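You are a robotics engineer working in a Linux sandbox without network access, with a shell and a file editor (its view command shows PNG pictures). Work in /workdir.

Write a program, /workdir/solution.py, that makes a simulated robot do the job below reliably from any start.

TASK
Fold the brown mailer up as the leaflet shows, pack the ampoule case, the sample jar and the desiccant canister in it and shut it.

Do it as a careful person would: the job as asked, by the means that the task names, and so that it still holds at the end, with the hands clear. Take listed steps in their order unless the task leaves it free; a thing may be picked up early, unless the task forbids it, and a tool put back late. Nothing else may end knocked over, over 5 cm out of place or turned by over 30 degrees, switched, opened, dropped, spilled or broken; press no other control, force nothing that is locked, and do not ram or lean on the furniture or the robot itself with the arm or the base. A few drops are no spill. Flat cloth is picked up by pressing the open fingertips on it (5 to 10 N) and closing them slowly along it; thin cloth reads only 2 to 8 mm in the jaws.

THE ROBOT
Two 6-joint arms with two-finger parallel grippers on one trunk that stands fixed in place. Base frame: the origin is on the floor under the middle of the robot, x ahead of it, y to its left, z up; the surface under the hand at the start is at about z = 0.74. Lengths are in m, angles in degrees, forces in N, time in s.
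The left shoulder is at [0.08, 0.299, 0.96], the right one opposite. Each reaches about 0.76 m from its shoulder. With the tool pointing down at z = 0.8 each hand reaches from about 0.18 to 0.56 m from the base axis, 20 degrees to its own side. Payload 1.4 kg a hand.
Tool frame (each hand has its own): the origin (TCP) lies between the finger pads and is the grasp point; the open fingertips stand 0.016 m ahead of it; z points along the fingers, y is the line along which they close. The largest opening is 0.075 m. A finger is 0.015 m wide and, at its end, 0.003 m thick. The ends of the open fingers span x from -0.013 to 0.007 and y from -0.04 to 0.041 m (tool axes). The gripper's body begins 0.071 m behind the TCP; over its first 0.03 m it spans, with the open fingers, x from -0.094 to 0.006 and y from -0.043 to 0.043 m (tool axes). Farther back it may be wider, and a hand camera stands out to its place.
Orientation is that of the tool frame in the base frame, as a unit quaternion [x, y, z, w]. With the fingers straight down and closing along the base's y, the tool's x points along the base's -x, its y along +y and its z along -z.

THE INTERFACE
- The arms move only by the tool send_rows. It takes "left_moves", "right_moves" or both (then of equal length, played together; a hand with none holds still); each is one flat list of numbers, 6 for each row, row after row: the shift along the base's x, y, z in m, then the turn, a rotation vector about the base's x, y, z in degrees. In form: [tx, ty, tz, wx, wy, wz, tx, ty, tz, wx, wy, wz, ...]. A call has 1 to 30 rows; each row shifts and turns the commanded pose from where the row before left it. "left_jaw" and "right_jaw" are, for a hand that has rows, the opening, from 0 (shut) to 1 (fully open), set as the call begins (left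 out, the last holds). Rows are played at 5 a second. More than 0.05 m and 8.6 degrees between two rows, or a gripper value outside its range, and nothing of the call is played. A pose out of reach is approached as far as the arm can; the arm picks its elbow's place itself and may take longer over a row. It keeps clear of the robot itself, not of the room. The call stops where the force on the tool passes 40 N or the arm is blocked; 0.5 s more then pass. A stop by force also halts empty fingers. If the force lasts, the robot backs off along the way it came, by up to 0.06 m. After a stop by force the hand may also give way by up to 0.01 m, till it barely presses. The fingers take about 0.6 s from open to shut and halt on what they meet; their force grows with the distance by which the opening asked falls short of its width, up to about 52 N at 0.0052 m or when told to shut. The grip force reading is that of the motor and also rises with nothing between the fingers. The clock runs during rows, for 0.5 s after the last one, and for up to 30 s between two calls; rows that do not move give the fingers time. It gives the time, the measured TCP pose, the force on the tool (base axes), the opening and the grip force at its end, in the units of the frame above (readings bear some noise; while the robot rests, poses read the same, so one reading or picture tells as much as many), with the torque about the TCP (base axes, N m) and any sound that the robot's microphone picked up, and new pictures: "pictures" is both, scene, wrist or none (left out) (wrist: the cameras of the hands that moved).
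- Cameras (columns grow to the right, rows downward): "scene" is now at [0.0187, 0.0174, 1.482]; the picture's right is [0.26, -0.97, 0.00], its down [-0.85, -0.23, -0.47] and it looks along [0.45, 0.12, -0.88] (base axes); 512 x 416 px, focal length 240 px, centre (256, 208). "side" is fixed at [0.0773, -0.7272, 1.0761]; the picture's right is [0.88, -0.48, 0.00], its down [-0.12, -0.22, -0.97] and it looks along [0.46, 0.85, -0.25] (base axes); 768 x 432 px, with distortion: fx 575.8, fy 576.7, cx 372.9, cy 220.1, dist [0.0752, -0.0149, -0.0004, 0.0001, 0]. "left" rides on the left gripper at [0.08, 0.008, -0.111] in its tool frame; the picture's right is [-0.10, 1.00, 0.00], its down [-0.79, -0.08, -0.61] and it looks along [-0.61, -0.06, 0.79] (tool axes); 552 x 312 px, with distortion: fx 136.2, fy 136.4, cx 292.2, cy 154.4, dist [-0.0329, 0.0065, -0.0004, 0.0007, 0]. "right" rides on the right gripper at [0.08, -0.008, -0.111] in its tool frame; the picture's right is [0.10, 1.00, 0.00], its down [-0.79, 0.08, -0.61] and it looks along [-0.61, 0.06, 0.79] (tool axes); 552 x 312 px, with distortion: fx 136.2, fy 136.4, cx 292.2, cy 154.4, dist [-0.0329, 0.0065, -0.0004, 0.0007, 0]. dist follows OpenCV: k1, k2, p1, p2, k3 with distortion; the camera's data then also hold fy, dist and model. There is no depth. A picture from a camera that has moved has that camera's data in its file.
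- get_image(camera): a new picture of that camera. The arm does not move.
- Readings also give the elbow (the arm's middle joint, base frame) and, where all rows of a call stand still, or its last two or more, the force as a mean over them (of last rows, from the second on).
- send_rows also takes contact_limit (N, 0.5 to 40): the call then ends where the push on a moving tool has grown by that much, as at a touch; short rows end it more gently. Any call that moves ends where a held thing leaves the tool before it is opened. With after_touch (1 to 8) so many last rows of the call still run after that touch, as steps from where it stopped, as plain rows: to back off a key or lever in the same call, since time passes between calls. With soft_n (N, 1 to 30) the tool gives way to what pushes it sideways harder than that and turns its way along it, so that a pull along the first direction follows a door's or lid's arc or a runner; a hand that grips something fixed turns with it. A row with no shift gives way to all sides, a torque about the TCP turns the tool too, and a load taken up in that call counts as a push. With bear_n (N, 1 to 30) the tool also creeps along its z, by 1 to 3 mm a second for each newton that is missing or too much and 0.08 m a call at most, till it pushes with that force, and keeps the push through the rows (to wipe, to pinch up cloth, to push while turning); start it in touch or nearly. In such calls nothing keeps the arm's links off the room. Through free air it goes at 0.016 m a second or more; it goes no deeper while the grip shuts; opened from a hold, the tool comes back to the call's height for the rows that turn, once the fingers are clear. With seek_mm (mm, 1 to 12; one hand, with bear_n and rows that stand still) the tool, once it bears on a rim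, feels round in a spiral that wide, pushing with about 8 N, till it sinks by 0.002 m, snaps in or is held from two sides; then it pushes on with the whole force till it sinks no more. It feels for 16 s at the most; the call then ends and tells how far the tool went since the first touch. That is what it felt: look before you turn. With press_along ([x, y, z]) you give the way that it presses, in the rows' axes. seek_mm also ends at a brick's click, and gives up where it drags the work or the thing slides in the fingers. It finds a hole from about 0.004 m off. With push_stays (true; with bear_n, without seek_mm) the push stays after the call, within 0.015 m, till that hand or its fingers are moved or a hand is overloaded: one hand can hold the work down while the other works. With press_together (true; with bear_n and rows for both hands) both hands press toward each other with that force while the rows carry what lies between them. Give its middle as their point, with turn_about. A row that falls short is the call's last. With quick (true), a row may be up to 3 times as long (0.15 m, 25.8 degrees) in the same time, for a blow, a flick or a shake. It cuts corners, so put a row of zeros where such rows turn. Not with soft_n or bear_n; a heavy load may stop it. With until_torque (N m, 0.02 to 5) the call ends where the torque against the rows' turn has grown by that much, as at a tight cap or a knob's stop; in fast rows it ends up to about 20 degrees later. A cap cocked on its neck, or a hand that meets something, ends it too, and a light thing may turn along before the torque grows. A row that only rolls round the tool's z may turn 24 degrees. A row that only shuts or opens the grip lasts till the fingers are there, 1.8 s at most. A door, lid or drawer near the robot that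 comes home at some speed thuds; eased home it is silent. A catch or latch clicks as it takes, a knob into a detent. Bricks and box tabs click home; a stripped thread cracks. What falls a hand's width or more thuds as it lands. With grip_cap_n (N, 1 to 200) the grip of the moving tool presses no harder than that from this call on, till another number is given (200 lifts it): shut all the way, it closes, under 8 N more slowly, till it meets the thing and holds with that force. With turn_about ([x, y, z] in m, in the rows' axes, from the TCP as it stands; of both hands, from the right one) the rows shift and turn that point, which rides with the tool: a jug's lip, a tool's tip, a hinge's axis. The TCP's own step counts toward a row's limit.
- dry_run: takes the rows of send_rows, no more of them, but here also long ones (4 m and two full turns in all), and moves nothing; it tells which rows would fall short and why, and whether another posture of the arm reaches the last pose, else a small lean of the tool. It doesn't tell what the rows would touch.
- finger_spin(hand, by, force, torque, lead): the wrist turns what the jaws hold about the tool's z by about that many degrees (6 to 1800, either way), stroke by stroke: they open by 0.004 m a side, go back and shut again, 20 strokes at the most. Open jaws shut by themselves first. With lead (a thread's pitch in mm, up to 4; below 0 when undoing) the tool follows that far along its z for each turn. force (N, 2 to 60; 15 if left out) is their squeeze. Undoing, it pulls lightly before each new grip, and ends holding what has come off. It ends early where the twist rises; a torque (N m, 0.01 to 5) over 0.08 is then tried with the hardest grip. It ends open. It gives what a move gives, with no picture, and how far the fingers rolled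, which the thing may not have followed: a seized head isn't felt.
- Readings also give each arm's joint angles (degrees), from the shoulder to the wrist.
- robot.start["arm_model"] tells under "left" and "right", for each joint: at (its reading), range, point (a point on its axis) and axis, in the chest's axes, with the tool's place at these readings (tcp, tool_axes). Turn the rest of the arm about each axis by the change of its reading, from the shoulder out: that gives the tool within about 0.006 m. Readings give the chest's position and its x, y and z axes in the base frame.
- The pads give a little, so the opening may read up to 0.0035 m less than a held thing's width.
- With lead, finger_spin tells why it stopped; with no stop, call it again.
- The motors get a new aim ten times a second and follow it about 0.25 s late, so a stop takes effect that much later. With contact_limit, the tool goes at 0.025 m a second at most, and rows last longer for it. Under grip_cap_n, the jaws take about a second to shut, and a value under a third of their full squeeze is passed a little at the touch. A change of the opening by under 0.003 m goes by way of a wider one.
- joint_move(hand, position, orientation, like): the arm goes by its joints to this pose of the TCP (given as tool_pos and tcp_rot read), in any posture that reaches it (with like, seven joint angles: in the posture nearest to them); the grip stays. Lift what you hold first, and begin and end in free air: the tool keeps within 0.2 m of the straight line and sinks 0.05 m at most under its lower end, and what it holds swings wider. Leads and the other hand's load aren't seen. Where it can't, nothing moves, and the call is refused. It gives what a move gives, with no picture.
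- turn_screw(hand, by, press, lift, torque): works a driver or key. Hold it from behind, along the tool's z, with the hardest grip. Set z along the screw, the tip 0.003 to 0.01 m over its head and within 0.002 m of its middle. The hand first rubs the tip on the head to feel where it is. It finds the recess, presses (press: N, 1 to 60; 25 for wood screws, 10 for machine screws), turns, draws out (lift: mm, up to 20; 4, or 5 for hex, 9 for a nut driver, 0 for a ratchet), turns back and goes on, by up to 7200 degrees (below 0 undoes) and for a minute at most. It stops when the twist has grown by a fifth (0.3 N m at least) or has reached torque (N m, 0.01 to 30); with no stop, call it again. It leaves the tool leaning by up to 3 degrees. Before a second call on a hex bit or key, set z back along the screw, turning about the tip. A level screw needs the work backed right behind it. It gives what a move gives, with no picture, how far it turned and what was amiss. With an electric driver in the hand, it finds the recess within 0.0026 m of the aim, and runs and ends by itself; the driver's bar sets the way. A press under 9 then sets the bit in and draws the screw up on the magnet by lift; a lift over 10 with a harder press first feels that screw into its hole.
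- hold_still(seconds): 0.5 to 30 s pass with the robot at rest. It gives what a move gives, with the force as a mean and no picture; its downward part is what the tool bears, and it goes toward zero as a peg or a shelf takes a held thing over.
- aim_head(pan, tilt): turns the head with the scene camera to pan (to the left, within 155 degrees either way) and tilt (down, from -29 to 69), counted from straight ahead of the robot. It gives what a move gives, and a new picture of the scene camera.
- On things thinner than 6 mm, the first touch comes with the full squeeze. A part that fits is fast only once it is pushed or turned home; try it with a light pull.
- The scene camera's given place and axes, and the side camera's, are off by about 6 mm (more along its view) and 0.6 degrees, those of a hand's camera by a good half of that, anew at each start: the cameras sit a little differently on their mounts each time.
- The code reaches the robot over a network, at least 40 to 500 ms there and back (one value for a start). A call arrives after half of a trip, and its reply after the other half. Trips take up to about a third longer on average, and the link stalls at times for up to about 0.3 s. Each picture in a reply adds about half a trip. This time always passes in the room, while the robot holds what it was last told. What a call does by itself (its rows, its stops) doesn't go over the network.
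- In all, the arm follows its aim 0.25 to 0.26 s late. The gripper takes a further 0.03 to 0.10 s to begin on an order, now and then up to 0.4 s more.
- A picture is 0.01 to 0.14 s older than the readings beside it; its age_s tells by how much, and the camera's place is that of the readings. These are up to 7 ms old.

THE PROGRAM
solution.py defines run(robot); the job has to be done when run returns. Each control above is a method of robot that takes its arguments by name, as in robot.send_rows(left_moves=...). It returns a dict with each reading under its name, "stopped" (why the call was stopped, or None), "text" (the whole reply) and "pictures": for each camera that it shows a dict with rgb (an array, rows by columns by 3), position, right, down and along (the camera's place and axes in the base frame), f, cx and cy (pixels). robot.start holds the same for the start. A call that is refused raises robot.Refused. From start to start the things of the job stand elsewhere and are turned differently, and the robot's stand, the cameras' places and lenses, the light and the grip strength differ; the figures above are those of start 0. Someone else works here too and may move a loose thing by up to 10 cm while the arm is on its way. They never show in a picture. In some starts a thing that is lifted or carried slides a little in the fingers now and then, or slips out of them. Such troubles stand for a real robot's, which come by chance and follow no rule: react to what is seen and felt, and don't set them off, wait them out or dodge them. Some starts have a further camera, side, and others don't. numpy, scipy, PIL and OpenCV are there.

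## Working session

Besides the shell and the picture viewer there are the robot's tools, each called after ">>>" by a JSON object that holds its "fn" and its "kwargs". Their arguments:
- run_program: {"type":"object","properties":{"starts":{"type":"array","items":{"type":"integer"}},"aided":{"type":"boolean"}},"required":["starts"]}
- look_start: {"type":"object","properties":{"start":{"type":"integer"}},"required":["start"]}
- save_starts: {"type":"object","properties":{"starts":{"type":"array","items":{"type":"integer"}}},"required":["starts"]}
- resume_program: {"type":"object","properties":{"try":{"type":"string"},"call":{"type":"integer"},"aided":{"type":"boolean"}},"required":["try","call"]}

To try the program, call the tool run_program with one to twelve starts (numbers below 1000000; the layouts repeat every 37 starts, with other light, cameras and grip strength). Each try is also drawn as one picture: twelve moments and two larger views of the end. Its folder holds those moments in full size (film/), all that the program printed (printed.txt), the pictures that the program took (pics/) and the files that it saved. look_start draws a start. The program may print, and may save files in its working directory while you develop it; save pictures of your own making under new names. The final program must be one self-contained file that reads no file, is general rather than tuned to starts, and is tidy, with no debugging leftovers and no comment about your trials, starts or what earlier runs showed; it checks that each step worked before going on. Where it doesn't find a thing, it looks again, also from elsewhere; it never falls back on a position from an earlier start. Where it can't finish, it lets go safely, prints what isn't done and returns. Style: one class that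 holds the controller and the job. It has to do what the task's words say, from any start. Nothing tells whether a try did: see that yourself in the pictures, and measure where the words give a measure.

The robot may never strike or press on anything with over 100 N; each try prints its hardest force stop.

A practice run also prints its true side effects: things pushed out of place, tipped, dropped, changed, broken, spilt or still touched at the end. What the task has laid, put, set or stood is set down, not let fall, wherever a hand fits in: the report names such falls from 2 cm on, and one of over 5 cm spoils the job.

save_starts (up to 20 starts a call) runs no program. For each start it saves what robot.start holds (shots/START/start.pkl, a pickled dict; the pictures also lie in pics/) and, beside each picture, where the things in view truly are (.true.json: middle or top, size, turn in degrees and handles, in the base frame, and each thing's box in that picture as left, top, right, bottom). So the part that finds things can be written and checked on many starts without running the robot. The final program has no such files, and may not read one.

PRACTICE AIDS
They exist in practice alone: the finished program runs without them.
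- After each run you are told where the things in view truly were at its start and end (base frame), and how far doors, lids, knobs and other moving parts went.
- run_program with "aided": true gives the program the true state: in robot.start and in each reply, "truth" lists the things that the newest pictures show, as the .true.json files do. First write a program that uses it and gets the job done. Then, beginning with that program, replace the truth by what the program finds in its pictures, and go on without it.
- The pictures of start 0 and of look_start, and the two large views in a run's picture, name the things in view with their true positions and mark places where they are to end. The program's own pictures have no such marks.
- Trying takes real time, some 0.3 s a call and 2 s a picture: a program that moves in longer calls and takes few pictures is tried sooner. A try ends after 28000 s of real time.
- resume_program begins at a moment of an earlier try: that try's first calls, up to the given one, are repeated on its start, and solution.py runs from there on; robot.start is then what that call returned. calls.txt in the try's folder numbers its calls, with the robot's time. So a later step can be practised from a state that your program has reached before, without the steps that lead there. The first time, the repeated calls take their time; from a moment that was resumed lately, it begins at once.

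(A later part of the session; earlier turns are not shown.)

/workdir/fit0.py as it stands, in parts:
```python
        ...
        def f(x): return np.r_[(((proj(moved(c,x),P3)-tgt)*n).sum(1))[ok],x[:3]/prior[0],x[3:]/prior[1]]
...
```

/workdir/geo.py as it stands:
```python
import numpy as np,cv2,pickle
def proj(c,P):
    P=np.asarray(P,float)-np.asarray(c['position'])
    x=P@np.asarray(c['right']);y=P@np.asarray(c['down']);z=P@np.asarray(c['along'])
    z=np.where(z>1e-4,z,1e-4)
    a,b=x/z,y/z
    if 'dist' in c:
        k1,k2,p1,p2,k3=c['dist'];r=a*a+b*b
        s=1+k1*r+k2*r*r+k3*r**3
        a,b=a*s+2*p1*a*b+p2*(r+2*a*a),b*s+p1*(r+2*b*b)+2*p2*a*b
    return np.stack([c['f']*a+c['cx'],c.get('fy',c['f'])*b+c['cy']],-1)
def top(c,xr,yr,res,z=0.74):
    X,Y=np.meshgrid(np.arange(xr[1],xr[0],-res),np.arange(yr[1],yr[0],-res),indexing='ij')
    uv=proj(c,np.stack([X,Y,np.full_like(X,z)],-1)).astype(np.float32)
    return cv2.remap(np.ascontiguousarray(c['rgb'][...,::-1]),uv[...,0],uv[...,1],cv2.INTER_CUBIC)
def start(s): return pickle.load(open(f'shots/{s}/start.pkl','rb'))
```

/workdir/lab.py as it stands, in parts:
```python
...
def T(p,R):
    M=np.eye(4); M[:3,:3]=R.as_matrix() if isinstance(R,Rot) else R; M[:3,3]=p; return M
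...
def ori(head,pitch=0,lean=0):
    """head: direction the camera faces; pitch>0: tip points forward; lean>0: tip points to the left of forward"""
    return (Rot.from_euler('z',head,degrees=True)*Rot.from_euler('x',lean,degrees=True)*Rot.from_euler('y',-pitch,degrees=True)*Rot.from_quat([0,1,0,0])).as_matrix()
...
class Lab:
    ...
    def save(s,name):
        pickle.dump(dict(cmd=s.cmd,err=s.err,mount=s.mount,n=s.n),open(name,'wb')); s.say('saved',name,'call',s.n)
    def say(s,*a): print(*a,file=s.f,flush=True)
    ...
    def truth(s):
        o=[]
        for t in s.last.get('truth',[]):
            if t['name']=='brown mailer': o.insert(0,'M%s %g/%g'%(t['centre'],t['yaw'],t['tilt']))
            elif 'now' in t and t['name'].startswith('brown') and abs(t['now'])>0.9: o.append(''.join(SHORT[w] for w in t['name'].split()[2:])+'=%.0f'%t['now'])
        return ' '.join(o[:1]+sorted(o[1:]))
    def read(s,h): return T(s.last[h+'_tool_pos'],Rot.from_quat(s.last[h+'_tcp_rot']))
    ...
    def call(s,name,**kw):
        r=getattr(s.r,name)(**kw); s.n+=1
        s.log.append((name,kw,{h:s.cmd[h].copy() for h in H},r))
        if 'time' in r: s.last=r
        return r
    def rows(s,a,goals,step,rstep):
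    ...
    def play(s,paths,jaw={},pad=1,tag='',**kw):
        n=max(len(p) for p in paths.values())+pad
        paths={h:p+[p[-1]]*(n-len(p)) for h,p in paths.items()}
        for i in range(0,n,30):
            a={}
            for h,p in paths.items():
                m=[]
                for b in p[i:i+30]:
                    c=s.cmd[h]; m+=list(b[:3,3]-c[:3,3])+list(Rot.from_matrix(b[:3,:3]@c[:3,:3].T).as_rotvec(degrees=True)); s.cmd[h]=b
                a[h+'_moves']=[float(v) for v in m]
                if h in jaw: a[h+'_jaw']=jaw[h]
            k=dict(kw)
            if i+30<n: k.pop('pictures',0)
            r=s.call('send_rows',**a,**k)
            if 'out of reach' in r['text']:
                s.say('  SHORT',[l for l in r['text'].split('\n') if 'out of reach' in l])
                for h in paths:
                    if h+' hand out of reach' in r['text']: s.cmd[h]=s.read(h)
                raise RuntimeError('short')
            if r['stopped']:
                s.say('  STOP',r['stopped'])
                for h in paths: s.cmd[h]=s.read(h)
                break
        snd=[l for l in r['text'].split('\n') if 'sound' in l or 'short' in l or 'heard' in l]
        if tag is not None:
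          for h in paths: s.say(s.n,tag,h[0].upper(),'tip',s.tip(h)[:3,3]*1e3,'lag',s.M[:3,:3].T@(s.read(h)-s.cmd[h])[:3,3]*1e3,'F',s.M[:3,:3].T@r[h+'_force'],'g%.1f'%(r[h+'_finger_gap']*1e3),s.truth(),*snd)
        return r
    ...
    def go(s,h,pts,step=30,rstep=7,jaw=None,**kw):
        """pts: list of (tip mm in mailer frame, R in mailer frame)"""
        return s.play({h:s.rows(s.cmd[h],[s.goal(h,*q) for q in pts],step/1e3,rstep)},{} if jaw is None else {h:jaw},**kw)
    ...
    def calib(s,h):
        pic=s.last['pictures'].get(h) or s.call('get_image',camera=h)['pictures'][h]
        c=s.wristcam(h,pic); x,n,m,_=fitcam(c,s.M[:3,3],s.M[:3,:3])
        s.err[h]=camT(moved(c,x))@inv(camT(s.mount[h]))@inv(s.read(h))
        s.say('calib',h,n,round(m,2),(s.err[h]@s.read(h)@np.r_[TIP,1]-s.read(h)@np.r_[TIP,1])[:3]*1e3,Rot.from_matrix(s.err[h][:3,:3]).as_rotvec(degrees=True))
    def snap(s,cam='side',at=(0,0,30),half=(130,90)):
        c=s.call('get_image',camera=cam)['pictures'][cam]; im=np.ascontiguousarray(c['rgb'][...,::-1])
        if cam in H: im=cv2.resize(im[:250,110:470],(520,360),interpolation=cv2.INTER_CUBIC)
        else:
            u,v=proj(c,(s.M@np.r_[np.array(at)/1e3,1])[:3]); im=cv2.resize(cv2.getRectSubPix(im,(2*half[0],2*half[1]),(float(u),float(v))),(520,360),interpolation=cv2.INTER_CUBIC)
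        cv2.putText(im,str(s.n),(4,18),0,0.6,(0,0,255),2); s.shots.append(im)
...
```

```bash
cd /workdir; cat v/last.txt
```

```text
4 press L tip [26.6 42.   3.6] lag [ 2.5 -0.7 43.6] F [-4.4 -4.7 14.3] g0.0 M[0.404, 0.01, 0.741] -84/0
--- 30 16 20
calib right 204 0.23 [ 0.  -5.8 -1.3] [-0.6 -0.5 -0.3]
6 down R tip [  29.3 -114.1    5.9] lag [ 4.2 -1.9  6.8] F [ 3.2 -3.2  6.2] g16.1 M[0.404, 0.009, 0.741] -84/0
  STOP stopped in row 8 (right hand): the force on the tool passed its limit at 40 N (the readings are from after the stop); the commanded pose is now the measured one
7 in R tip [  27.  -106.7    6.7] lag [0. 0. 0.] F [-0.1  1.   0.5] g16.0 M[0.404, 0.01, 0.742] -84/0
8 up R tip [ 30.2 -89.7  11.7] lag [ 5.  -4.5 -0.3] F [ 1.8 -1.3  0.5] g16.1 M[0.409, 0.01, 0.742] -84/0
9 up R tip [ 29.4 -88.6  12.5] lag [ 4.1 -3.4 -3.5] F [ 1.1 -0.9 -0.5] g16.1 M[0.409, 0.01, 0.742] -84/0
10 up R tip [ 31.1 -89.2  13.3] lag [ 5.6 -4.  -7.7] F [-0.7  0.4 -2.3] g16.1 M[0.409, 0.01, 0.742] -84/0
11 up R tip [ 31.4 -89.3  21. ] lag [ 5.9 -4.1 -8. ] F [ 0.1  1.1 -1.8] g16.1 M[0.409, 0.01, 0.742] -84/0
--- 12 0 16
calib right 144 0.18 [-0.6 -6.6 -0.6] [-0.6 -0.5 -0.8]
13 down R tip [  24.3 -119.4    1.2] lag [-0.8 -0.4  6.2] F [0.2 0.1 3.9] g0.0 M[0.41, 0.01, 0.742] -84/0
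14 in R tip [  25.3 -114.     1.3] lag [  0.6 -17.1   3.6] F [ 1.7 -5.4  4.9] g0.0 M[0.41, 0.01, 0.742] -84/0
15 up R tip [  28.5 -104.7    3.4] lag [ 3.5 -8.2 -4.4] F [ 1.1 -1.7 -0.3] g0.0 M[0.417, 0.009, 0.742] -83/0
16 up R tip [  29.5 -104.9    4.3] lag [ 4.4 -8.3 -7.5] F [ 1.  -1.3 -2.1] g0.0 M[0.417, 0.009, 0.742] -83/0
17 up R tip [  29.  -103.8    7.8] lag [ 3.8 -7.3 -9.1] F [-0.4 -0.5 -1.7] g0.0 M[0.417, 0.009, 0.741] -83/0
18 up R tip [  29.2 -103.5   16.2] lag [ 4.1 -7.  -8.7] F [-1.5  0.3 -2.1] g0.0 M[0.417, 0.009, 0.741] -83/0
--- 15 30 16
calib right 155 0.25 [-1.  -5.   0.1] [-0.9 -0.2 -1.2]
20 down R tip [  22.3 -105.2    6.2] lag [-2.6 -0.7  7.4] F [-1.2 -0.5  4.2] g29.9 M[0.417, 0.009, 0.741] -83/0
21 in R tip [ 27.7 -93.3   6. ] lag [  3.  -11.2   4.2] F [ 2.7 -3.9  2.3] g29.9 M[0.42, 0.009, 0.741] -82/0
22 up R tip [ 26.7 -89.8   8.9] lag [ 1.8 -7.8 -2.9] F [ 1.5 -1.6 -0.5] g29.9 M[0.423, 0.009, 0.741] -82/0
23 up R tip [ 27.  -89.5   9.3] lag [ 2.  -7.5 -6.5] F [ 1.5 -0.4 -1.6] g29.9 M[0.423, 0.009, 0.741] -82/0
24 up R tip [ 28.5 -89.8  11.9] lag [ 3.4 -7.7 -8.9] F [-0.3  0.1 -2.5] g29.9 M[0.423, 0.009, 0.741] -82/0
25 up R tip [ 27.9 -88.8  19.5] lag [ 2.7 -6.7 -9.3] F [ 0.6  0.4 -2.5] g29.9 M[0.423, 0.009, 0.741] -82/0
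--- 0 0 16
  SHORT ['right hand out of reach, approached as far as the arm can: row 3 (row 3: the arm would meet the other arm; short by 0.006 m and 3.0 degrees)']
Traceback (most recent call last):
  File "solution.py", line 7, in run
    try: exp.main(L)
         ~~~~~~~~^^^
  File "/workdir/exp.py", line 11, in main
    L.go('right',[((25,-122,50),Rr),((25,-120,20)+o,Rr)],jaw=g/75,pictures='wrist',tag=None); L.calib('right')
    ~~~~^^^^^^^^^^^^^^^^^^^^^^^^^^^^^^^^^^^^^^^^^^^^^^^^^^^^^^^^^^^^^^^^^^^^^^^^^^^^^^^^^^^^
  File "/workdir/lab.py", line 121, in go
    return s.play({h:s.rows(s.cmd[h],[s.goal(h,*q) for q in pts],step/1e3,rstep)},{} if jaw is None else {h:jaw},**kw)
           ~~~~~~^^^^^^^^^^^^^^^^^^^^^^^^^^^^^^^^^^^^^^^^^^^^^^^^^^^^^^^^^^^^^^^^^^^^^^^^^^^^^^^^^^^^^^^^^^^^^^^^^^^^^
  File "/workdir/lab.py", line 108, in play
    raise RuntimeError('short')
RuntimeError: short
```

View /workdir/v/last.png

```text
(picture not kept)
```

```bash
cd /workdir; cat > exp.py <<'E'
from lab import *
STATE='/workdir/s1.pkl'
def pol(a,r,t=4):
    a=np.radians(a); return (90+r*np.cos(a)+t*np.sin(a), -78, 1.5+r*np.sin(a)-t*np.cos(a))
def main(L):
    Rl=ori(20,15)
    L.go('left',[((40,0,20),Rl),((-10,-78,20),Rl),((-10,-78,-25),Rl)],step=15,tag='press')
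    g=12; Rr=ori(90,0,45); o=np.array([-.707,0,.707])*g/2
    L.go('right',[((150,-78,50),Rr),((147,-78,20)+o,Rr)],jaw=g/75,pictures='wrist',tag=None); L.calib('right')
    L.go('right',[((145,-78,-5)+o,Rr)],step=4,tag='down')
    L.go('right',[((128,-78,-2)+o,Rr)],step=3,tag='in')
    for u,z in ((128,14),(124,28),(114,40)): L.go('right',[((u,-78,z)+o,Rr)],step=3,tag='up')
    if 'Rfe' not in L.truth(): return
    L.snap(at=(100,-78,30),half=(65,45))
    L.go('right',[((150,-78,36)+o,Rr)],step=8,tag='off')
    L.go('right',[((150,-78,4),Rr)],jaw=0,step=8,tag='off')
    L.go('right',[(pol(18,38),Rr)],step=8,tag='under')
    for a in (70,90,110,130,150):
        L.go('right',[(pol(b,36),Rr) for b in range(a-40,a+1,10)],step=12,tag='fold%d'%a)
        if a in(130,): L.snap(at=(100,-78,30),half=(65,45))
        L.go('right',[(pol(b,36),Rr) for b in range(a-10,a-61,-10)],step=12,tag='back')
        if a in(130,): L.snap(at=(100,-78,30),half=(65,45))
    L.go('right',[((150,-78,40),Rr)],step=12,tag='away')
    L.call('hold_still',seconds=5); L.say(L.truth())
    L.save('/workdir/s2.pkl')
E
python3 - <<'E'
s=open('lab.py').read()
s=s.replace("""                for h in paths: s.cmd[h]=s.read(h)
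""","""                old=dict(s.cmd)
                for h in H: s.cmd[h]=s.read(h)
                for h in H:
                    if h not in paths: s.play({h:s.rows(s.cmd[h],[old[h]],0.015,7)},tag='repress')
""")
open('lab.py','w').write(s)
E
```

```text
(no output)
```

>>> {"fn": "resume_program", "kwargs": {"try": "005_start8", "call": 3, "aided": true}}

```text
start 8: the program ran to its end; ended at 59 s after 25 calls; force stops 0; side effects: sample box front is still touched; picture: runs/011_start8/film.png
truly, at the start (base frame, m): brown mailer middle [0.404, 0.01, 0.741], turned -84.0 degrees; ampoule case middle [0.386, -0.299, 0.749], turned 162.0 degrees; brown mailer inside top [0.408, 0.01, 0.743], turned -84.0 degrees; sample jar middle [0.398, 0.397, 0.752], turned 176.0 degrees; desiccant canister middle [0.517, 0.222, 0.748], turned 168.0 degrees; brown mailer front wall middle [0.321, 0.001, 0.741], turned to 0.0 degrees (shut 90.0, open 0.0); brown mailer right front ear middle [0.334, -0.112, 0.741], turned to -0.0 degrees (shut 90.0, open 0.0); brown mailer right outer wall middle [0.416, -0.112, 0.741], turned to -0.0 degrees (shut 90.0, open 0.0); brown mailer left front ear middle [0.311, 0.115, 0.741], turned to -0.0 degrees (shut 90.0, open 0.0); brown mailer right wall top middle [0.419, -0.144, 0.741], turned to 0.0 degrees (shut 90.0, open 0.0); brown mailer left inner wall middle [0.385, 0.195, 0.741], turned to 0.0 degrees (shut 90.0, open 0.0); brown mailer left wall top middle [0.388, 0.164, 0.741], turned to 0.0 degrees (shut 90.0, open 0.0); brown mailer left outer wall middle [0.391, 0.132, 0.741], turned to -0.0 degrees (shut 90.0, open 0.0); brown mailer right inner wall middle [0.422, -0.176, 0.741],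 turned to 0.0 degrees (shut 90.0, open 0.0); brown mailer back wall middle [0.486, 0.018, 0.741], turned to -0.0 degrees (shut 90.0, open 0.0); brown mailer right back ear middle [0.496, -0.095, 0.741], turned to 0.0 degrees (shut 90.0, open 0.0)
truly, at the end (base frame, m): brown mailer middle [0.404, 0.009, 0.742], turned -84.0 degrees; ampoule case middle [0.386, -0.299, 0.749], turned 162.0 degrees; brown mailer inside top [0.408, 0.01, 0.743], turned -84.0 degrees; sample jar middle [0.398, 0.397, 0.752], turned 176.0 degrees; desiccant canister middle [0.517, 0.222, 0.748], turned 168.0 degrees; brown mailer front wall middle [0.322, 0.001, 0.741], turned to 0.0 degrees (shut 90.0, open 0.0); brown mailer right front ear middle [0.332, -0.096, 0.764], turned to 71.3 degrees (shut 90.0, open 0.0); brown mailer right wall top middle [0.419, -0.145, 0.742], turned to -0.0 degrees (shut 90.0, open 0.0); brown mailer right inner wall middle [0.422, -0.176, 0.742], turned to -0.0 degrees (shut 90.0, open 0.0); brown mailer right outer wall middle [0.416, -0.112, 0.742], turned to 0.0 degrees (shut 90.0, open 0.0); brown mailer left front ear middle [0.311, 0.114, 0.741], turned to 0.0 degrees (shut 90.0, open 0.0); brown mailer left outer wall middle [0.392, 0.131, 0.742], turned to 0.0 degrees (shut 90.0, open 0.0); brown mailer left wall top middle [0.388, 0.164, 0.742], turned to -0.0 degrees (shut 90.0, open 0.0); brown mailer back wall middle [0.487, 0.018, 0.742], turned to -0.0 degrees (shut 90.0, open 0.0); brown mailer right back ear middle [0.496, -0.095, 0.742], turned to 0.0 degrees (shut 90.0, open 0.0); brown mailer left back ear middle [0.474, 0.131, 0.742], turned to -0.0 degrees (shut 90.0, open 0.0)
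truly, parts that move: brown mailer front wall turns from 90 (shut) to 0 (open) degrees: 0 at the start, 0 to 0 on the way, 0 at the end; brown mailer right front ear turns from 90 (shut) to 0 (open) degrees: -0 at the start, -0 to 138 on the way, 71.3 at the end; brown mailer right outer wall turns from 90 (shut) to 0 (open) degrees: -0 at the start, -0 to -0 on the way, 0 at the end; brown mailer left front ear turns from 90 (shut) to 0 (open) degrees: -0 at the start, -0 to -0 on the way, 0 at the end; brown mailer right wall top turns from 90 (shut) to 0 (open) degrees: 0 at the start, 0 to 0 on the way, -0 at the end; brown mailer left inner wall turns from 90 (shut) to 0 (open) degrees: 0 at the start, 0 to 0 on the way, -0 at the end; brown mailer left wall top turns from 90 (shut) to 0 (open) degrees: 0 at the start, 0 to 0 on the way, -0 at the end; brown mailer left outer wall turns from 90 (shut) to 0 (open) degrees: -0 at the start, -0 to -0 on the way, 0 at the end
```

```bash
cd /workdir; cat v/last.txt
```

```text
4 press L tip [ -6.7 -74.5   4.1] lag [ 3.9  3.  29. ] F [-4.5 -2.  16. ] g0.0 M[0.404, 0.01, 0.742] -84/0
calib right 205 0.21 [ 0.6 -0.9  2.5] [-0.6  0.4 -0.9]
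6 down R tip [144.2 -75.4   6.9] lag [3.3 2.4 7.7] F [ 1.5 -1.   5.6] g12.0 M[0.404, 0.01, 0.742] -84/0
7 in R tip [133.6 -71.1   7.2] lag [9.7 6.6 5.1] F [5.8 1.1 5.9] g12.1 M[0.404, 0.01, 0.742] -84/0
8 up R tip [133.5 -74.   10.2] lag [ 9.3  4.  -7.8] F [ 5.   2.9 -2.1] g12.2 M[0.404, 0.01, 0.742] -84/0 Rfe=2
9 up R tip [130.5 -73.8  23.7] lag [10.3  4.2 -8.3] F [ 4.9  2.2 -1.1] g12.2 M[0.404, 0.01, 0.742] -84/0 Rfe=18
10 up R tip [122.6 -73.3  38. ] lag [12.3  4.7 -6. ] F [5.1 2.2 1. ] g12.3 M[0.404, 0.01, 0.742] -84/0 Rfe=37
12 off R tip [146.6 -78.4  40.3] lag [ 0.7 -0.5  0.2] F [-2.2 -1.9  0.9] g12.0 M[0.404, 0.01, 0.742] -84/0 Rfe=14
13 off R tip [150.4 -80.6   4.9] lag [ 0.3 -2.5  1. ] F [-1.3 -2.3  1.5] g0.0 M[0.404, 0.009, 0.742] -84/0 Rfe=14
14 under R tip [133.5 -78.9   4. ] lag [ 5.9 -0.7 -5.4] F [ 3.6  2.8 -1.9] g0.0 M[0.404, 0.009, 0.742] -84/0 Rfe=14
15 fold70 R tip [111.3 -75.9  29.5] lag [ 5.   2.2 -4.4] F [ 1.8  2.1 -1.2] g0.0 M[0.404, 0.009, 0.742] -84/0 Rfe=55
16 back R tip [127.8 -79.2   3.9] lag [ 1.5 -1.1  0.2] F [-1.  -0.8  1. ] g0.0 M[0.404, 0.009, 0.742] -84/0 Rfe=26
17 fold90 R tip [ 98.6 -77.5  31.7] lag [ 4.5  0.6 -5.8] F [ 1.7  2.2 -2.2] g0.0 M[0.404, 0.009, 0.742] -84/0 Rfe=76
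18 back R tip [123.6 -79.6  15.8] lag [ 0.3 -1.6 -0.1] F [-0.6 -2.8  1.8] g0.0 M[0.404, 0.009, 0.742] -84/0 Rfe=37
19 fold110 R tip [ 85.  -78.4  32.4] lag [ 3.5 -0.2 -4.3] F [ 1.7  1.8 -1.5] g0.0 M[0.404, 0.009, 0.742] -84/0 Rfe=101
20 back R tip [116.9 -77.3  26.1] lag [ 0.5  0.6 -0.3] F [-0.6 -2.8  0.3] g0.0 M[0.404, 0.009, 0.742] -84/0 Rfe=50
21 fold130 R tip [ 74.  -78.   29.7] lag [ 4.   0.1 -2. ] F [ 1.6  0.4 -0.7] g0.0 M[0.404, 0.009, 0.742] -84/0 Rfe=121
23 back R tip [107.3 -79.5  30.4] lag [ 1.1 -1.4 -3.4] F [-0.7 -1.2 -0.3] g0.0 M[0.404, 0.009, 0.742] -84/0 Rfe=64
25 fold150 R tip [ 62.8 -75.7  27.1] lag [2.  2.2 4.1] F [ 1.2 -0.5  1.7] g0.0 M[0.404, 0.009, 0.742] -84/0 Rfe=138
26 back R tip [ 94.4 -79.5  31.4] lag [ 0.2 -1.3 -6. ] F [-0.2 -0.1 -1.8] g0.0 M[0.404, 0.009, 0.742] -84/0 Rfe=86
27 away R tip [150.8 -79.7  37.2] lag [ 0.7 -1.7 -2.7] F [-1.7 -2.1 -0.2] g0.0 M[0.404, 0.009, 0.742] -84/0 Rfe=71
M[0.404, 0.009, 0.742] -84/0 Rfe=71
saved /workdir/s2.pkl call 28
```

View /workdir/v/last.png

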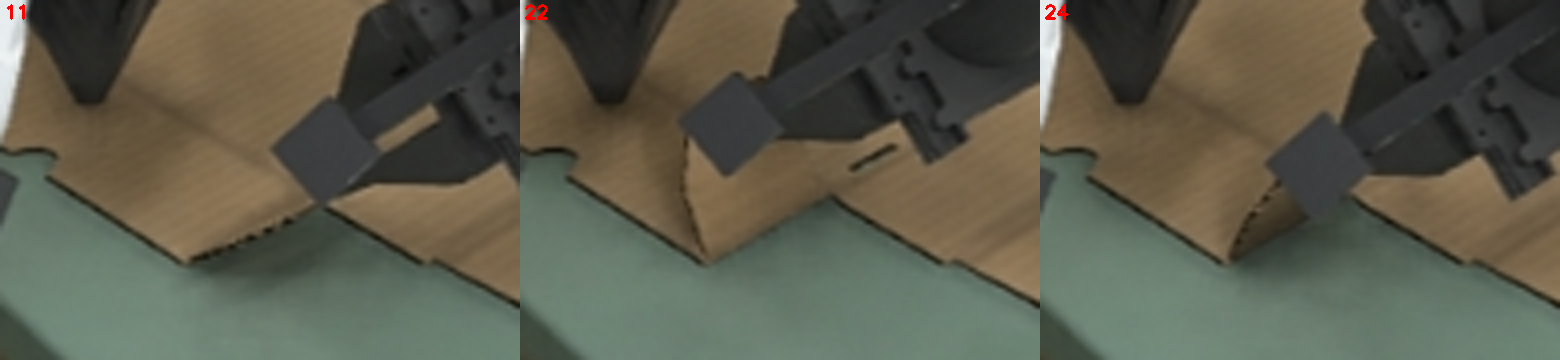

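```bash
cd /workdir
cat > exp.py <<'E'
from lab import *
STATE='/workdir/s2.pkl'
def pol(a,r,t=4):
    a=np.radians(a); return (90+r*np.cos(a)+t*np.sin(a), -78, 1.5+r*np.sin(a)-t*np.cos(a))
def main(L):
    Rr=ori(90,0,45)
    def back(a):
        L.go('right',[(pol(b,36),Rr) for b in range(a-15,54,-15)],step=20,tag='back')
    L.go('right',[(pol(b,36),Rr) for b in range(60,151,15)],step=20,tag='fold')
    L.call('hold_still',seconds=10); L.say(L.truth()); back(150)
    L.go('right',[(pol(b,36),Rr) for b in range(75,181,15)]+[((56,-78,-6),Rr)],step=20,tag='fold')
    L.snap(at=(80,-78,30),half=(65,45))
    back(180)
    L.go('right',[(pol(b,36),Rr) for b in range(75,181,15)]+[((56,-78,-6),Rr)],step=20,tag='fold')
    back(180)
    L.go('right',[(pol(b,36),Rr) for b in range(75,166,15)]+[((60,-78,10),Rr),((60,-78,-20),Rr)],step=20,tag='fold')
    L.call('hold_still',seconds=10); L.say(L.truth()); back(180)
    L.call('hold_still',seconds=5); L.say(L.truth())
    L.snap(at=(80,-78,30),half=(65,45))
    R0=ori(90,0,0)
    L.go('right',[((125,-78,70),Rr),((75,-78,70),R0),((75,-78,28),R0)],step=25,tag='behind')
    for u,z in ((110,26),(122,18)):
        L.go('right',[((u,-78,z),R0)],step=12,tag='unbend')
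        L.go('right',[((78,-78,28),R0)],step=20,tag='free')
E
```

```text
(no output)
```

>>> {"fn": "resume_program", "kwargs": {"try": "011_start8", "call": 28, "aided": true}}

```text
start 8: the program ran to its end; ended at 108 s after 14 calls; force stops 0; side effects: sample box front is still touched; picture: runs/012_start8/film.png
truly, at the start (base frame, m): brown mailer middle [0.404, 0.01, 0.741], turned -84.0 degrees; ampoule case middle [0.386, -0.299, 0.749], turned 162.0 degrees; brown mailer inside top [0.408, 0.01, 0.743], turned -84.0 degrees; sample jar middle [0.398, 0.397, 0.752], turned 176.0 degrees; desiccant canister middle [0.517, 0.222, 0.748], turned 168.0 degrees; brown mailer front wall middle [0.321, 0.001, 0.741], turned to 0.0 degrees (shut 90.0, open 0.0); brown mailer right front ear middle [0.334, -0.112, 0.741], turned to -0.0 degrees (shut 90.0, open 0.0); brown mailer right outer wall middle [0.416, -0.112, 0.741], turned to -0.0 degrees (shut 90.0, open 0.0); brown mailer left front ear middle [0.311, 0.115, 0.741], turned to -0.0 degrees (shut 90.0, open 0.0); brown mailer right wall top middle [0.419, -0.144, 0.741], turned to 0.0 degrees (shut 90.0, open 0.0); brown mailer left inner wall middle [0.385, 0.195, 0.741], turned to 0.0 degrees (shut 90.0, open 0.0); brown mailer left wall top middle [0.388, 0.164, 0.741], turned to 0.0 degrees (shut 90.0, open 0.0); brown mailer left outer wall middle [0.391, 0.132, 0.741], turned to -0.0 degrees (shut 90.0, open 0.0); brown mailer right inner wall middle [0.422, -0.176, 0.741], turned to 0.0 degrees (shut 90.0, open 0.0); brown mailer back wall middle [0.486, 0.018, 0.741], turned to -0.0 degrees (shut 90.0, open 0.0); brown mailer right back ear middle [0.496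, -0.095, 0.741], turned to 0.0 degrees (shut 90.0, open 0.0)
truly, at the end (base frame, m): brown mailer middle [0.404, 0.009, 0.742], turned -84.0 degrees; ampoule case middle [0.386, -0.299, 0.749], turned 162.0 degrees; brown mailer inside top [0.408, 0.01, 0.743], turned -84.0 degrees; sample jar middle [0.398, 0.397, 0.752], turned 176.0 degrees; desiccant canister middle [0.517, 0.222, 0.748], turned 168.0 degrees; brown mailer front wall middle [0.322, 0.001, 0.741], turned to 0.0 degrees (shut 90.0, open 0.0); brown mailer right front ear middle [0.331, -0.083, 0.765], turned to 103.6 degrees (shut 90.0, open 0.0); brown mailer left front ear middle [0.311, 0.114, 0.742], turned to 0.0 degrees (shut 90.0, open 0.0); brown mailer right outer wall middle [0.416, -0.113, 0.742], turned to 0.0 degrees (shut 90.0, open 0.0); brown mailer right wall top middle [0.419, -0.145, 0.742], turned to -0.0 degrees (shut 90.0, open 0.0); brown mailer left outer wall middle [0.392, 0.131, 0.742], turned to 0.0 degrees (shut 90.0, open 0.0); brown mailer right inner wall middle [0.422, -0.176, 0.742], turned to -0.0 degrees (shut 90.0, open 0.0); brown mailer left wall top middle [0.389, 0.163, 0.742], turned to -0.0 degrees (shut 90.0, open 0.0); brown mailer back wall middle [0.487, 0.018, 0.742], turned to -0.1 degrees (shut 90.0, open 0.0); brown mailer right back ear middle [0.496, -0.096, 0.742], turned to -0.0 degrees (shut 90.0, open 0.0); brown mailer left back ear middle [0.474, 0.131, 0.742], turned to -0.0 degrees (shut 90.0, open 0.0)
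truly, parts that move: brown mailer front wall turns from 90 (shut) to 0 (open) degrees: 0 at the start, 0 to 0 on the way, 0 at the end; brown mailer right front ear turns from 90 (shut) to 0 (open) degrees: -0 at the start, -0 to 172 on the way, 103.6 at the end; brown mailer right outer wall turns from 90 (shut) to 0 (open) degrees: -0 at the start, -0 to -0 on the way, 0 at the end; brown mailer left front ear turns from 90 (shut) to 0 (open) degrees: -0 at the start, -0 to -0 on the way, 0 at the end; brown mailer right wall top turns from 90 (shut) to 0 (open) degrees: 0 at the start, 0 to 0 on the way, -0 at the end; brown mailer left inner wall turns from 90 (shut) to 0 (open) degrees: 0 at the start, 0 to 0 on the way, -0 at the end; brown mailer left wall top turns from 90 (shut) to 0 (open) degrees: 0 at the start, 0 to 0 on the way, -0 at the end; brown mailer left outer wall turns from 90 (shut) to 0 (open) degrees: -0 at the start, -0 to -0 on the way, 0 at the end
```

```bash
cd /workdir; cat v/last.txt
```

```text
29 fold R tip [ 62.6 -74.9  27.5] lag [1.9 3.  4.4] F [0.8 0.1 2.1] g0.0 M[0.404, 0.009, 0.742] -84/0 Rfe=137
M[0.404, 0.009, 0.742] -84/0 Rfe=138
31 back R tip [112.5 -79.4  29.9] lag [ 1.  -1.5 -0.7] F [-1.5 -3.1  0.6] g0.0 M[0.404, 0.009, 0.742] -84/0 Rfe=82
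32 fold R tip [ 53.4 -76.2   8.8] lag [-2.   1.7 14.4] F [ 3.8 -3.5  8.2] g0.0 M[0.404, 0.009, 0.742] -84/0 Rfe=172
34 back R tip [110.  -78.   33.2] lag [-1.4 -0.1  2.5] F [ 1.  -2.8 -0.1] g0.0 M[0.404, 0.009, 0.742] -84/0 Rfe=93
35 fold R tip [ 53.  -75.4   9.1] lag [-2.4  2.3 14.8] F [ 2.6 -3.5  7.1] g0.0 M[0.404, 0.009, 0.742] -84/0 Rfe=172
36 back R tip [109.1 -77.7  30.7] lag [-2.3  0.1  0. ] F [-0.2 -1.2  1. ] g0.0 M[0.404, 0.009, 0.742] -84/0 Rfe=97
37 fold R tip [ 57.8 -76.5   7.1] lag [-1.   1.4 26.2] F [ 8.2 -3.1 14.3] g0.0 M[0.404, 0.009, 0.742] -84/0 Rfe=172
M[0.404, 0.009, 0.742] -84/0 Rfe=172
39 back R tip [110.4 -79.2  31.5] lag [-1.  -1.4  0.8] F [-1.3 -2.9  0.8] g0.0 M[0.404, 0.009, 0.742] -84/0 Rfe=104
M[0.404, 0.009, 0.742] -84/0 Rfe=104
  SHORT ['right hand out of reach, approached as far as the arm can: row 8 (row 8: the arm would meet the other arm; short by 0.009 m and 6.0 degrees)']
Traceback (most recent call last):
  File "solution.py", line 7, in run
    try: exp.main(L)
         ~~~~~~~~^^^
  File "/workdir/exp.py", line 21, in main
    L.go('right',[((125,-78,70),Rr),((75,-78,70),R0),((75,-78,28),R0)],step=25,tag='behind')
    ~~~~^^^^^^^^^^^^^^^^^^^^^^^^^^^^^^^^^^^^^^^^^^^^^^^^^^^^^^^^^^^^^^^^^^^^^^^^^^^^^^^^^^^^
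  File "/workdir/lab.py", line 124, in go
    return s.play({h:s.rows(s.cmd[h],[s.goal(h,*q) for q in pts],step/1e3,rstep)},{} if jaw is None else {h:jaw},**kw)
           ~~~~~~^^^^^^^^^^^^^^^^^^^^^^^^^^^^^^^^^^^^^^^^^^^^^^^^^^^^^^^^^^^^^^^^^^^^^^^^^^^^^^^^^^^^^^^^^^^^^^^^^^^^^
  File "/workdir/lab.py", line 108, in play
    raise RuntimeError('short')
RuntimeError: short
```

```bash
cd /workdir
cat > kin.py <<'E'
import numpy as np
from scipy.spatial.transform import Rotation as Rot
from scipy.spatial.distance import cdist
LO=np.array([-148,-88,2,-88,2,-118.]);HI=np.array([173,118,175,88,178,118.])
SG={'left':1,'right':-1}
L1=0.264;L2=np.hypot(0.245,0.06);A2=np.degrees(np.arctan2(0.06,0.245))
def ik(h,M):
    """joint angles (deg) and skeleton; reach margin in m"""
    sg=SG[h];R=M[:3,:3];W=M[:3,3]-0.1664*R[:,2]-0.044*R[:,0]
    b=np.array([0.06,0.3*sg,0.96]);d=W-b;az=np.arctan2(d[1],d[0])
    er=np.array([np.cos(az),np.sin(az),0]);n=np.array([-er[1],er[0],0]);ez=np.array([0,0,1.])
    z=R[:,2];dl=z-n*(z@n);dl/=np.linalg.norm(dl);up=np.cross(dl,n)
    q5=90+sg*np.degrees(np.arcsin(z@n));J4=W-0.074*dl;J2=b+0.02*er
    r,hh=(J4-J2)@er,(J4-J2)[2];D=np.hypot(r,hh);margin=L1+L2-D;D=min(D,L1+L2-1e-6)
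    e1=np.arctan2(hh,r)+np.arccos(np.clip((L1*L1+D*D-L2*L2)/(2*L1*D),-1,1))
    J3=J2+L1*(np.cos(e1)*er+np.sin(e1)*ez);f=J4-J3;e2=np.degrees(np.arctan2(f[2],f@er))
    q2=90-np.degrees(e1);q3=90+A2-e2-q2;q4=-np.degrees(np.arctan2(dl[2],dl@er))-q2-(q3-90)
    q4=(q4+180)%360-180
    q6=-sg*np.degrees(np.arctan2(np.cross(-up,R[:,0])@z,-up@R[:,0]))
    return np.array([-sg*np.degrees(az),q2,q3,q4,q5,q6]),margin,(J2,J3,J4,W,up,n)
def fk(h,q):
    sg=SG[h]
    P=np.array([[0.06,0.3*sg,0.92],[0.08,0.3*sg,0.96],[0.08,0.3*sg,1.224],[0.325,0.3*sg,1.284],[0.399,0.3*sg,1.284],[0.399,0.3*sg,1.284]])
    A=np.array([[0,0,-sg],[0,1,0],[0,1,0],[0,1,0],[0,0,sg],[-sg,0,0.]])
    M=np.eye(4);pts=[];ax=[]
    for p,a,t in zip(P,A,np.radians(np.array(q)-[0,0,90,0,90,0])):
        pts.append(M[:3,:3]@p+M[:3,3]);ax.append(M[:3,:3]@a)
        S=np.eye(4);S[:3,:3]=Rot.from_rotvec(a*t).as_matrix();S[:3,3]=p-S[:3,:3]@p;M=M@S
    E=np.array([[0,0,1,0.5654],[0,1,0,0.3*sg],[-1,0,0,1.24],[0,0,0,1]])
    return M@E,np.array(pts),np.array(ax)
def seg(a,b,r,n): return [np.r_[a+(b-a)*t,r] for t in np.linspace(0,1,n)]
def hand(h,gap):
    S=[];v=np.array
    for sg in(1,-1):
        for z,t,x in((0.014,.003,-.006),(0.005,.004,-.013),(-0.005,.006,-.021),(-.017,.01,-.029),(-.03,.015,-.037),(-.045,.02,-.048),(-.06,.02,-.085)):
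            S+=seg(v([0.006-t/2,sg*(gap/2+t/2),z]),v([x+t/2,sg*(gap/2+t/2),z]),t/2,int((0.006-x)/0.012)+2)
    for y in np.linspace(-.031,.031,5): S+=seg(v([-.006,y,-.083]),v([-.082,y,-.083]),.013,6)
    S+=seg(v([-.044,0,-.11]),v([-.044,0,-.185]),.031,5)+seg(v([-.083,0,-.1]),v([-.083,0,-.115]),.014,2)
    S+=seg(v([-.01,0,-.125]),v([.07,.008*SG[h],-.122]),.006,7)+[np.r_[.088,.008*SG[h],-.121,.018]]
    return v(S)
def body(h,M,gap=0):
    q,m,(J2,J3,J4,W,up,n)=ik(h,M);S=hand(h,gap);S[:,:3]=S[:,:3]@M[:3,:3].T+M[:3,3]
    A=seg(W+0.04*up,W+0.062*up,.032,2)+seg(J4-0.012*n,J4+0.012*n,.033,2)+seg(J4+0.04*up,W+0.05*up,.022,2)+seg(J3+(J4-J3)*.15,J4,.038,8)+seg(J2,J3,.042,7)
    return np.vstack([S,A]),q,m
def dist(A,B): return (cdist(A[:,:3],B[:,:3])-A[:,3,None]-B[None,:,3]).min()
def plate(S):
    S=S[:-7];d=np.maximum(np.abs(S[:,:3]-[0.045,0,0.817])-[0.122,0.425,0.03],0)
    return (np.linalg.norm(d,axis=1)-S[:,3]).min()
E
cat > t6.py <<'E'
from kin import *
import pickle
from lab import T
np.set_printoptions(precision=1,suppress=True,linewidth=200)
for run in ('006','007','010','012'):
    L=pickle.load(open(f'runs/{run}_start8/log.pkl','rb'))
    for name,kw,cmd,r in L:
        if 'out of reach' in r['text']:
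            Ms={h:T(r[h+'_tool_pos'],Rot.from_quat(r[h+'_tcp_rot'])) for h in SG}
            B={h:body(h,Ms[h],r[h+'_finger_gap']) for h in SG}; C={h:body(h,cmd[h],r[h+'_finger_gap']) for h in SG}
            print(run,'arm-arm read',dist(B['left'][0],B['right'][0]).round(4),'cmd',dist(B['left'][0],C['right'][0]).round(4),'plate',plate(B['right'][0]).round(4))
            for h in SG: print(B[h][1]-np.delete(r[h+'_joint angles'],2),(fk(h,B[h][1])[0]-Ms[h]).round(4).max())
E
python3 t6.py
```

```text
006 arm-arm read 0.0279 cmd 0.0185 plate 0.1277
[-0.  -0.1  0.2 -0.1  0.1  0.1] 0.0
[-0.  -0.1  0.  -0.   0.  -0.1] 0.0
007 arm-arm read 0.104 cmd 0.1179 plate 0.0061
[-0.  -0.   0.1 -0.1 -0.   0.1] 0.0
[ 0.1  0.  -0.   0.1 -0.   0.1] 0.0
007 arm-arm read 0.1041 cmd 0.117 plate 0.0061
[-0.  -0.   0.1 -0.1 -0.   0.1] 0.0
[ 0.1  0.  -0.1  0.1 -0.   0.1] 0.0
010 arm-arm read -0.0234 cmd -0.0164 plate 0.0854
[-0.1 -0.  -0.   0.1 -0.1 -0.1] 0.0
[-0.  -0.1  0.1 -0.   0.  -0.1] 0.0
012 arm-arm read 0.0183 cmd -0.0233 plate 0.1054
[-0.  -0.1 -0.1  0.1 -0.   0. ] 0.0
[-0.1  0.  -0.1  0.2  0.  -0.1] 0.0
```

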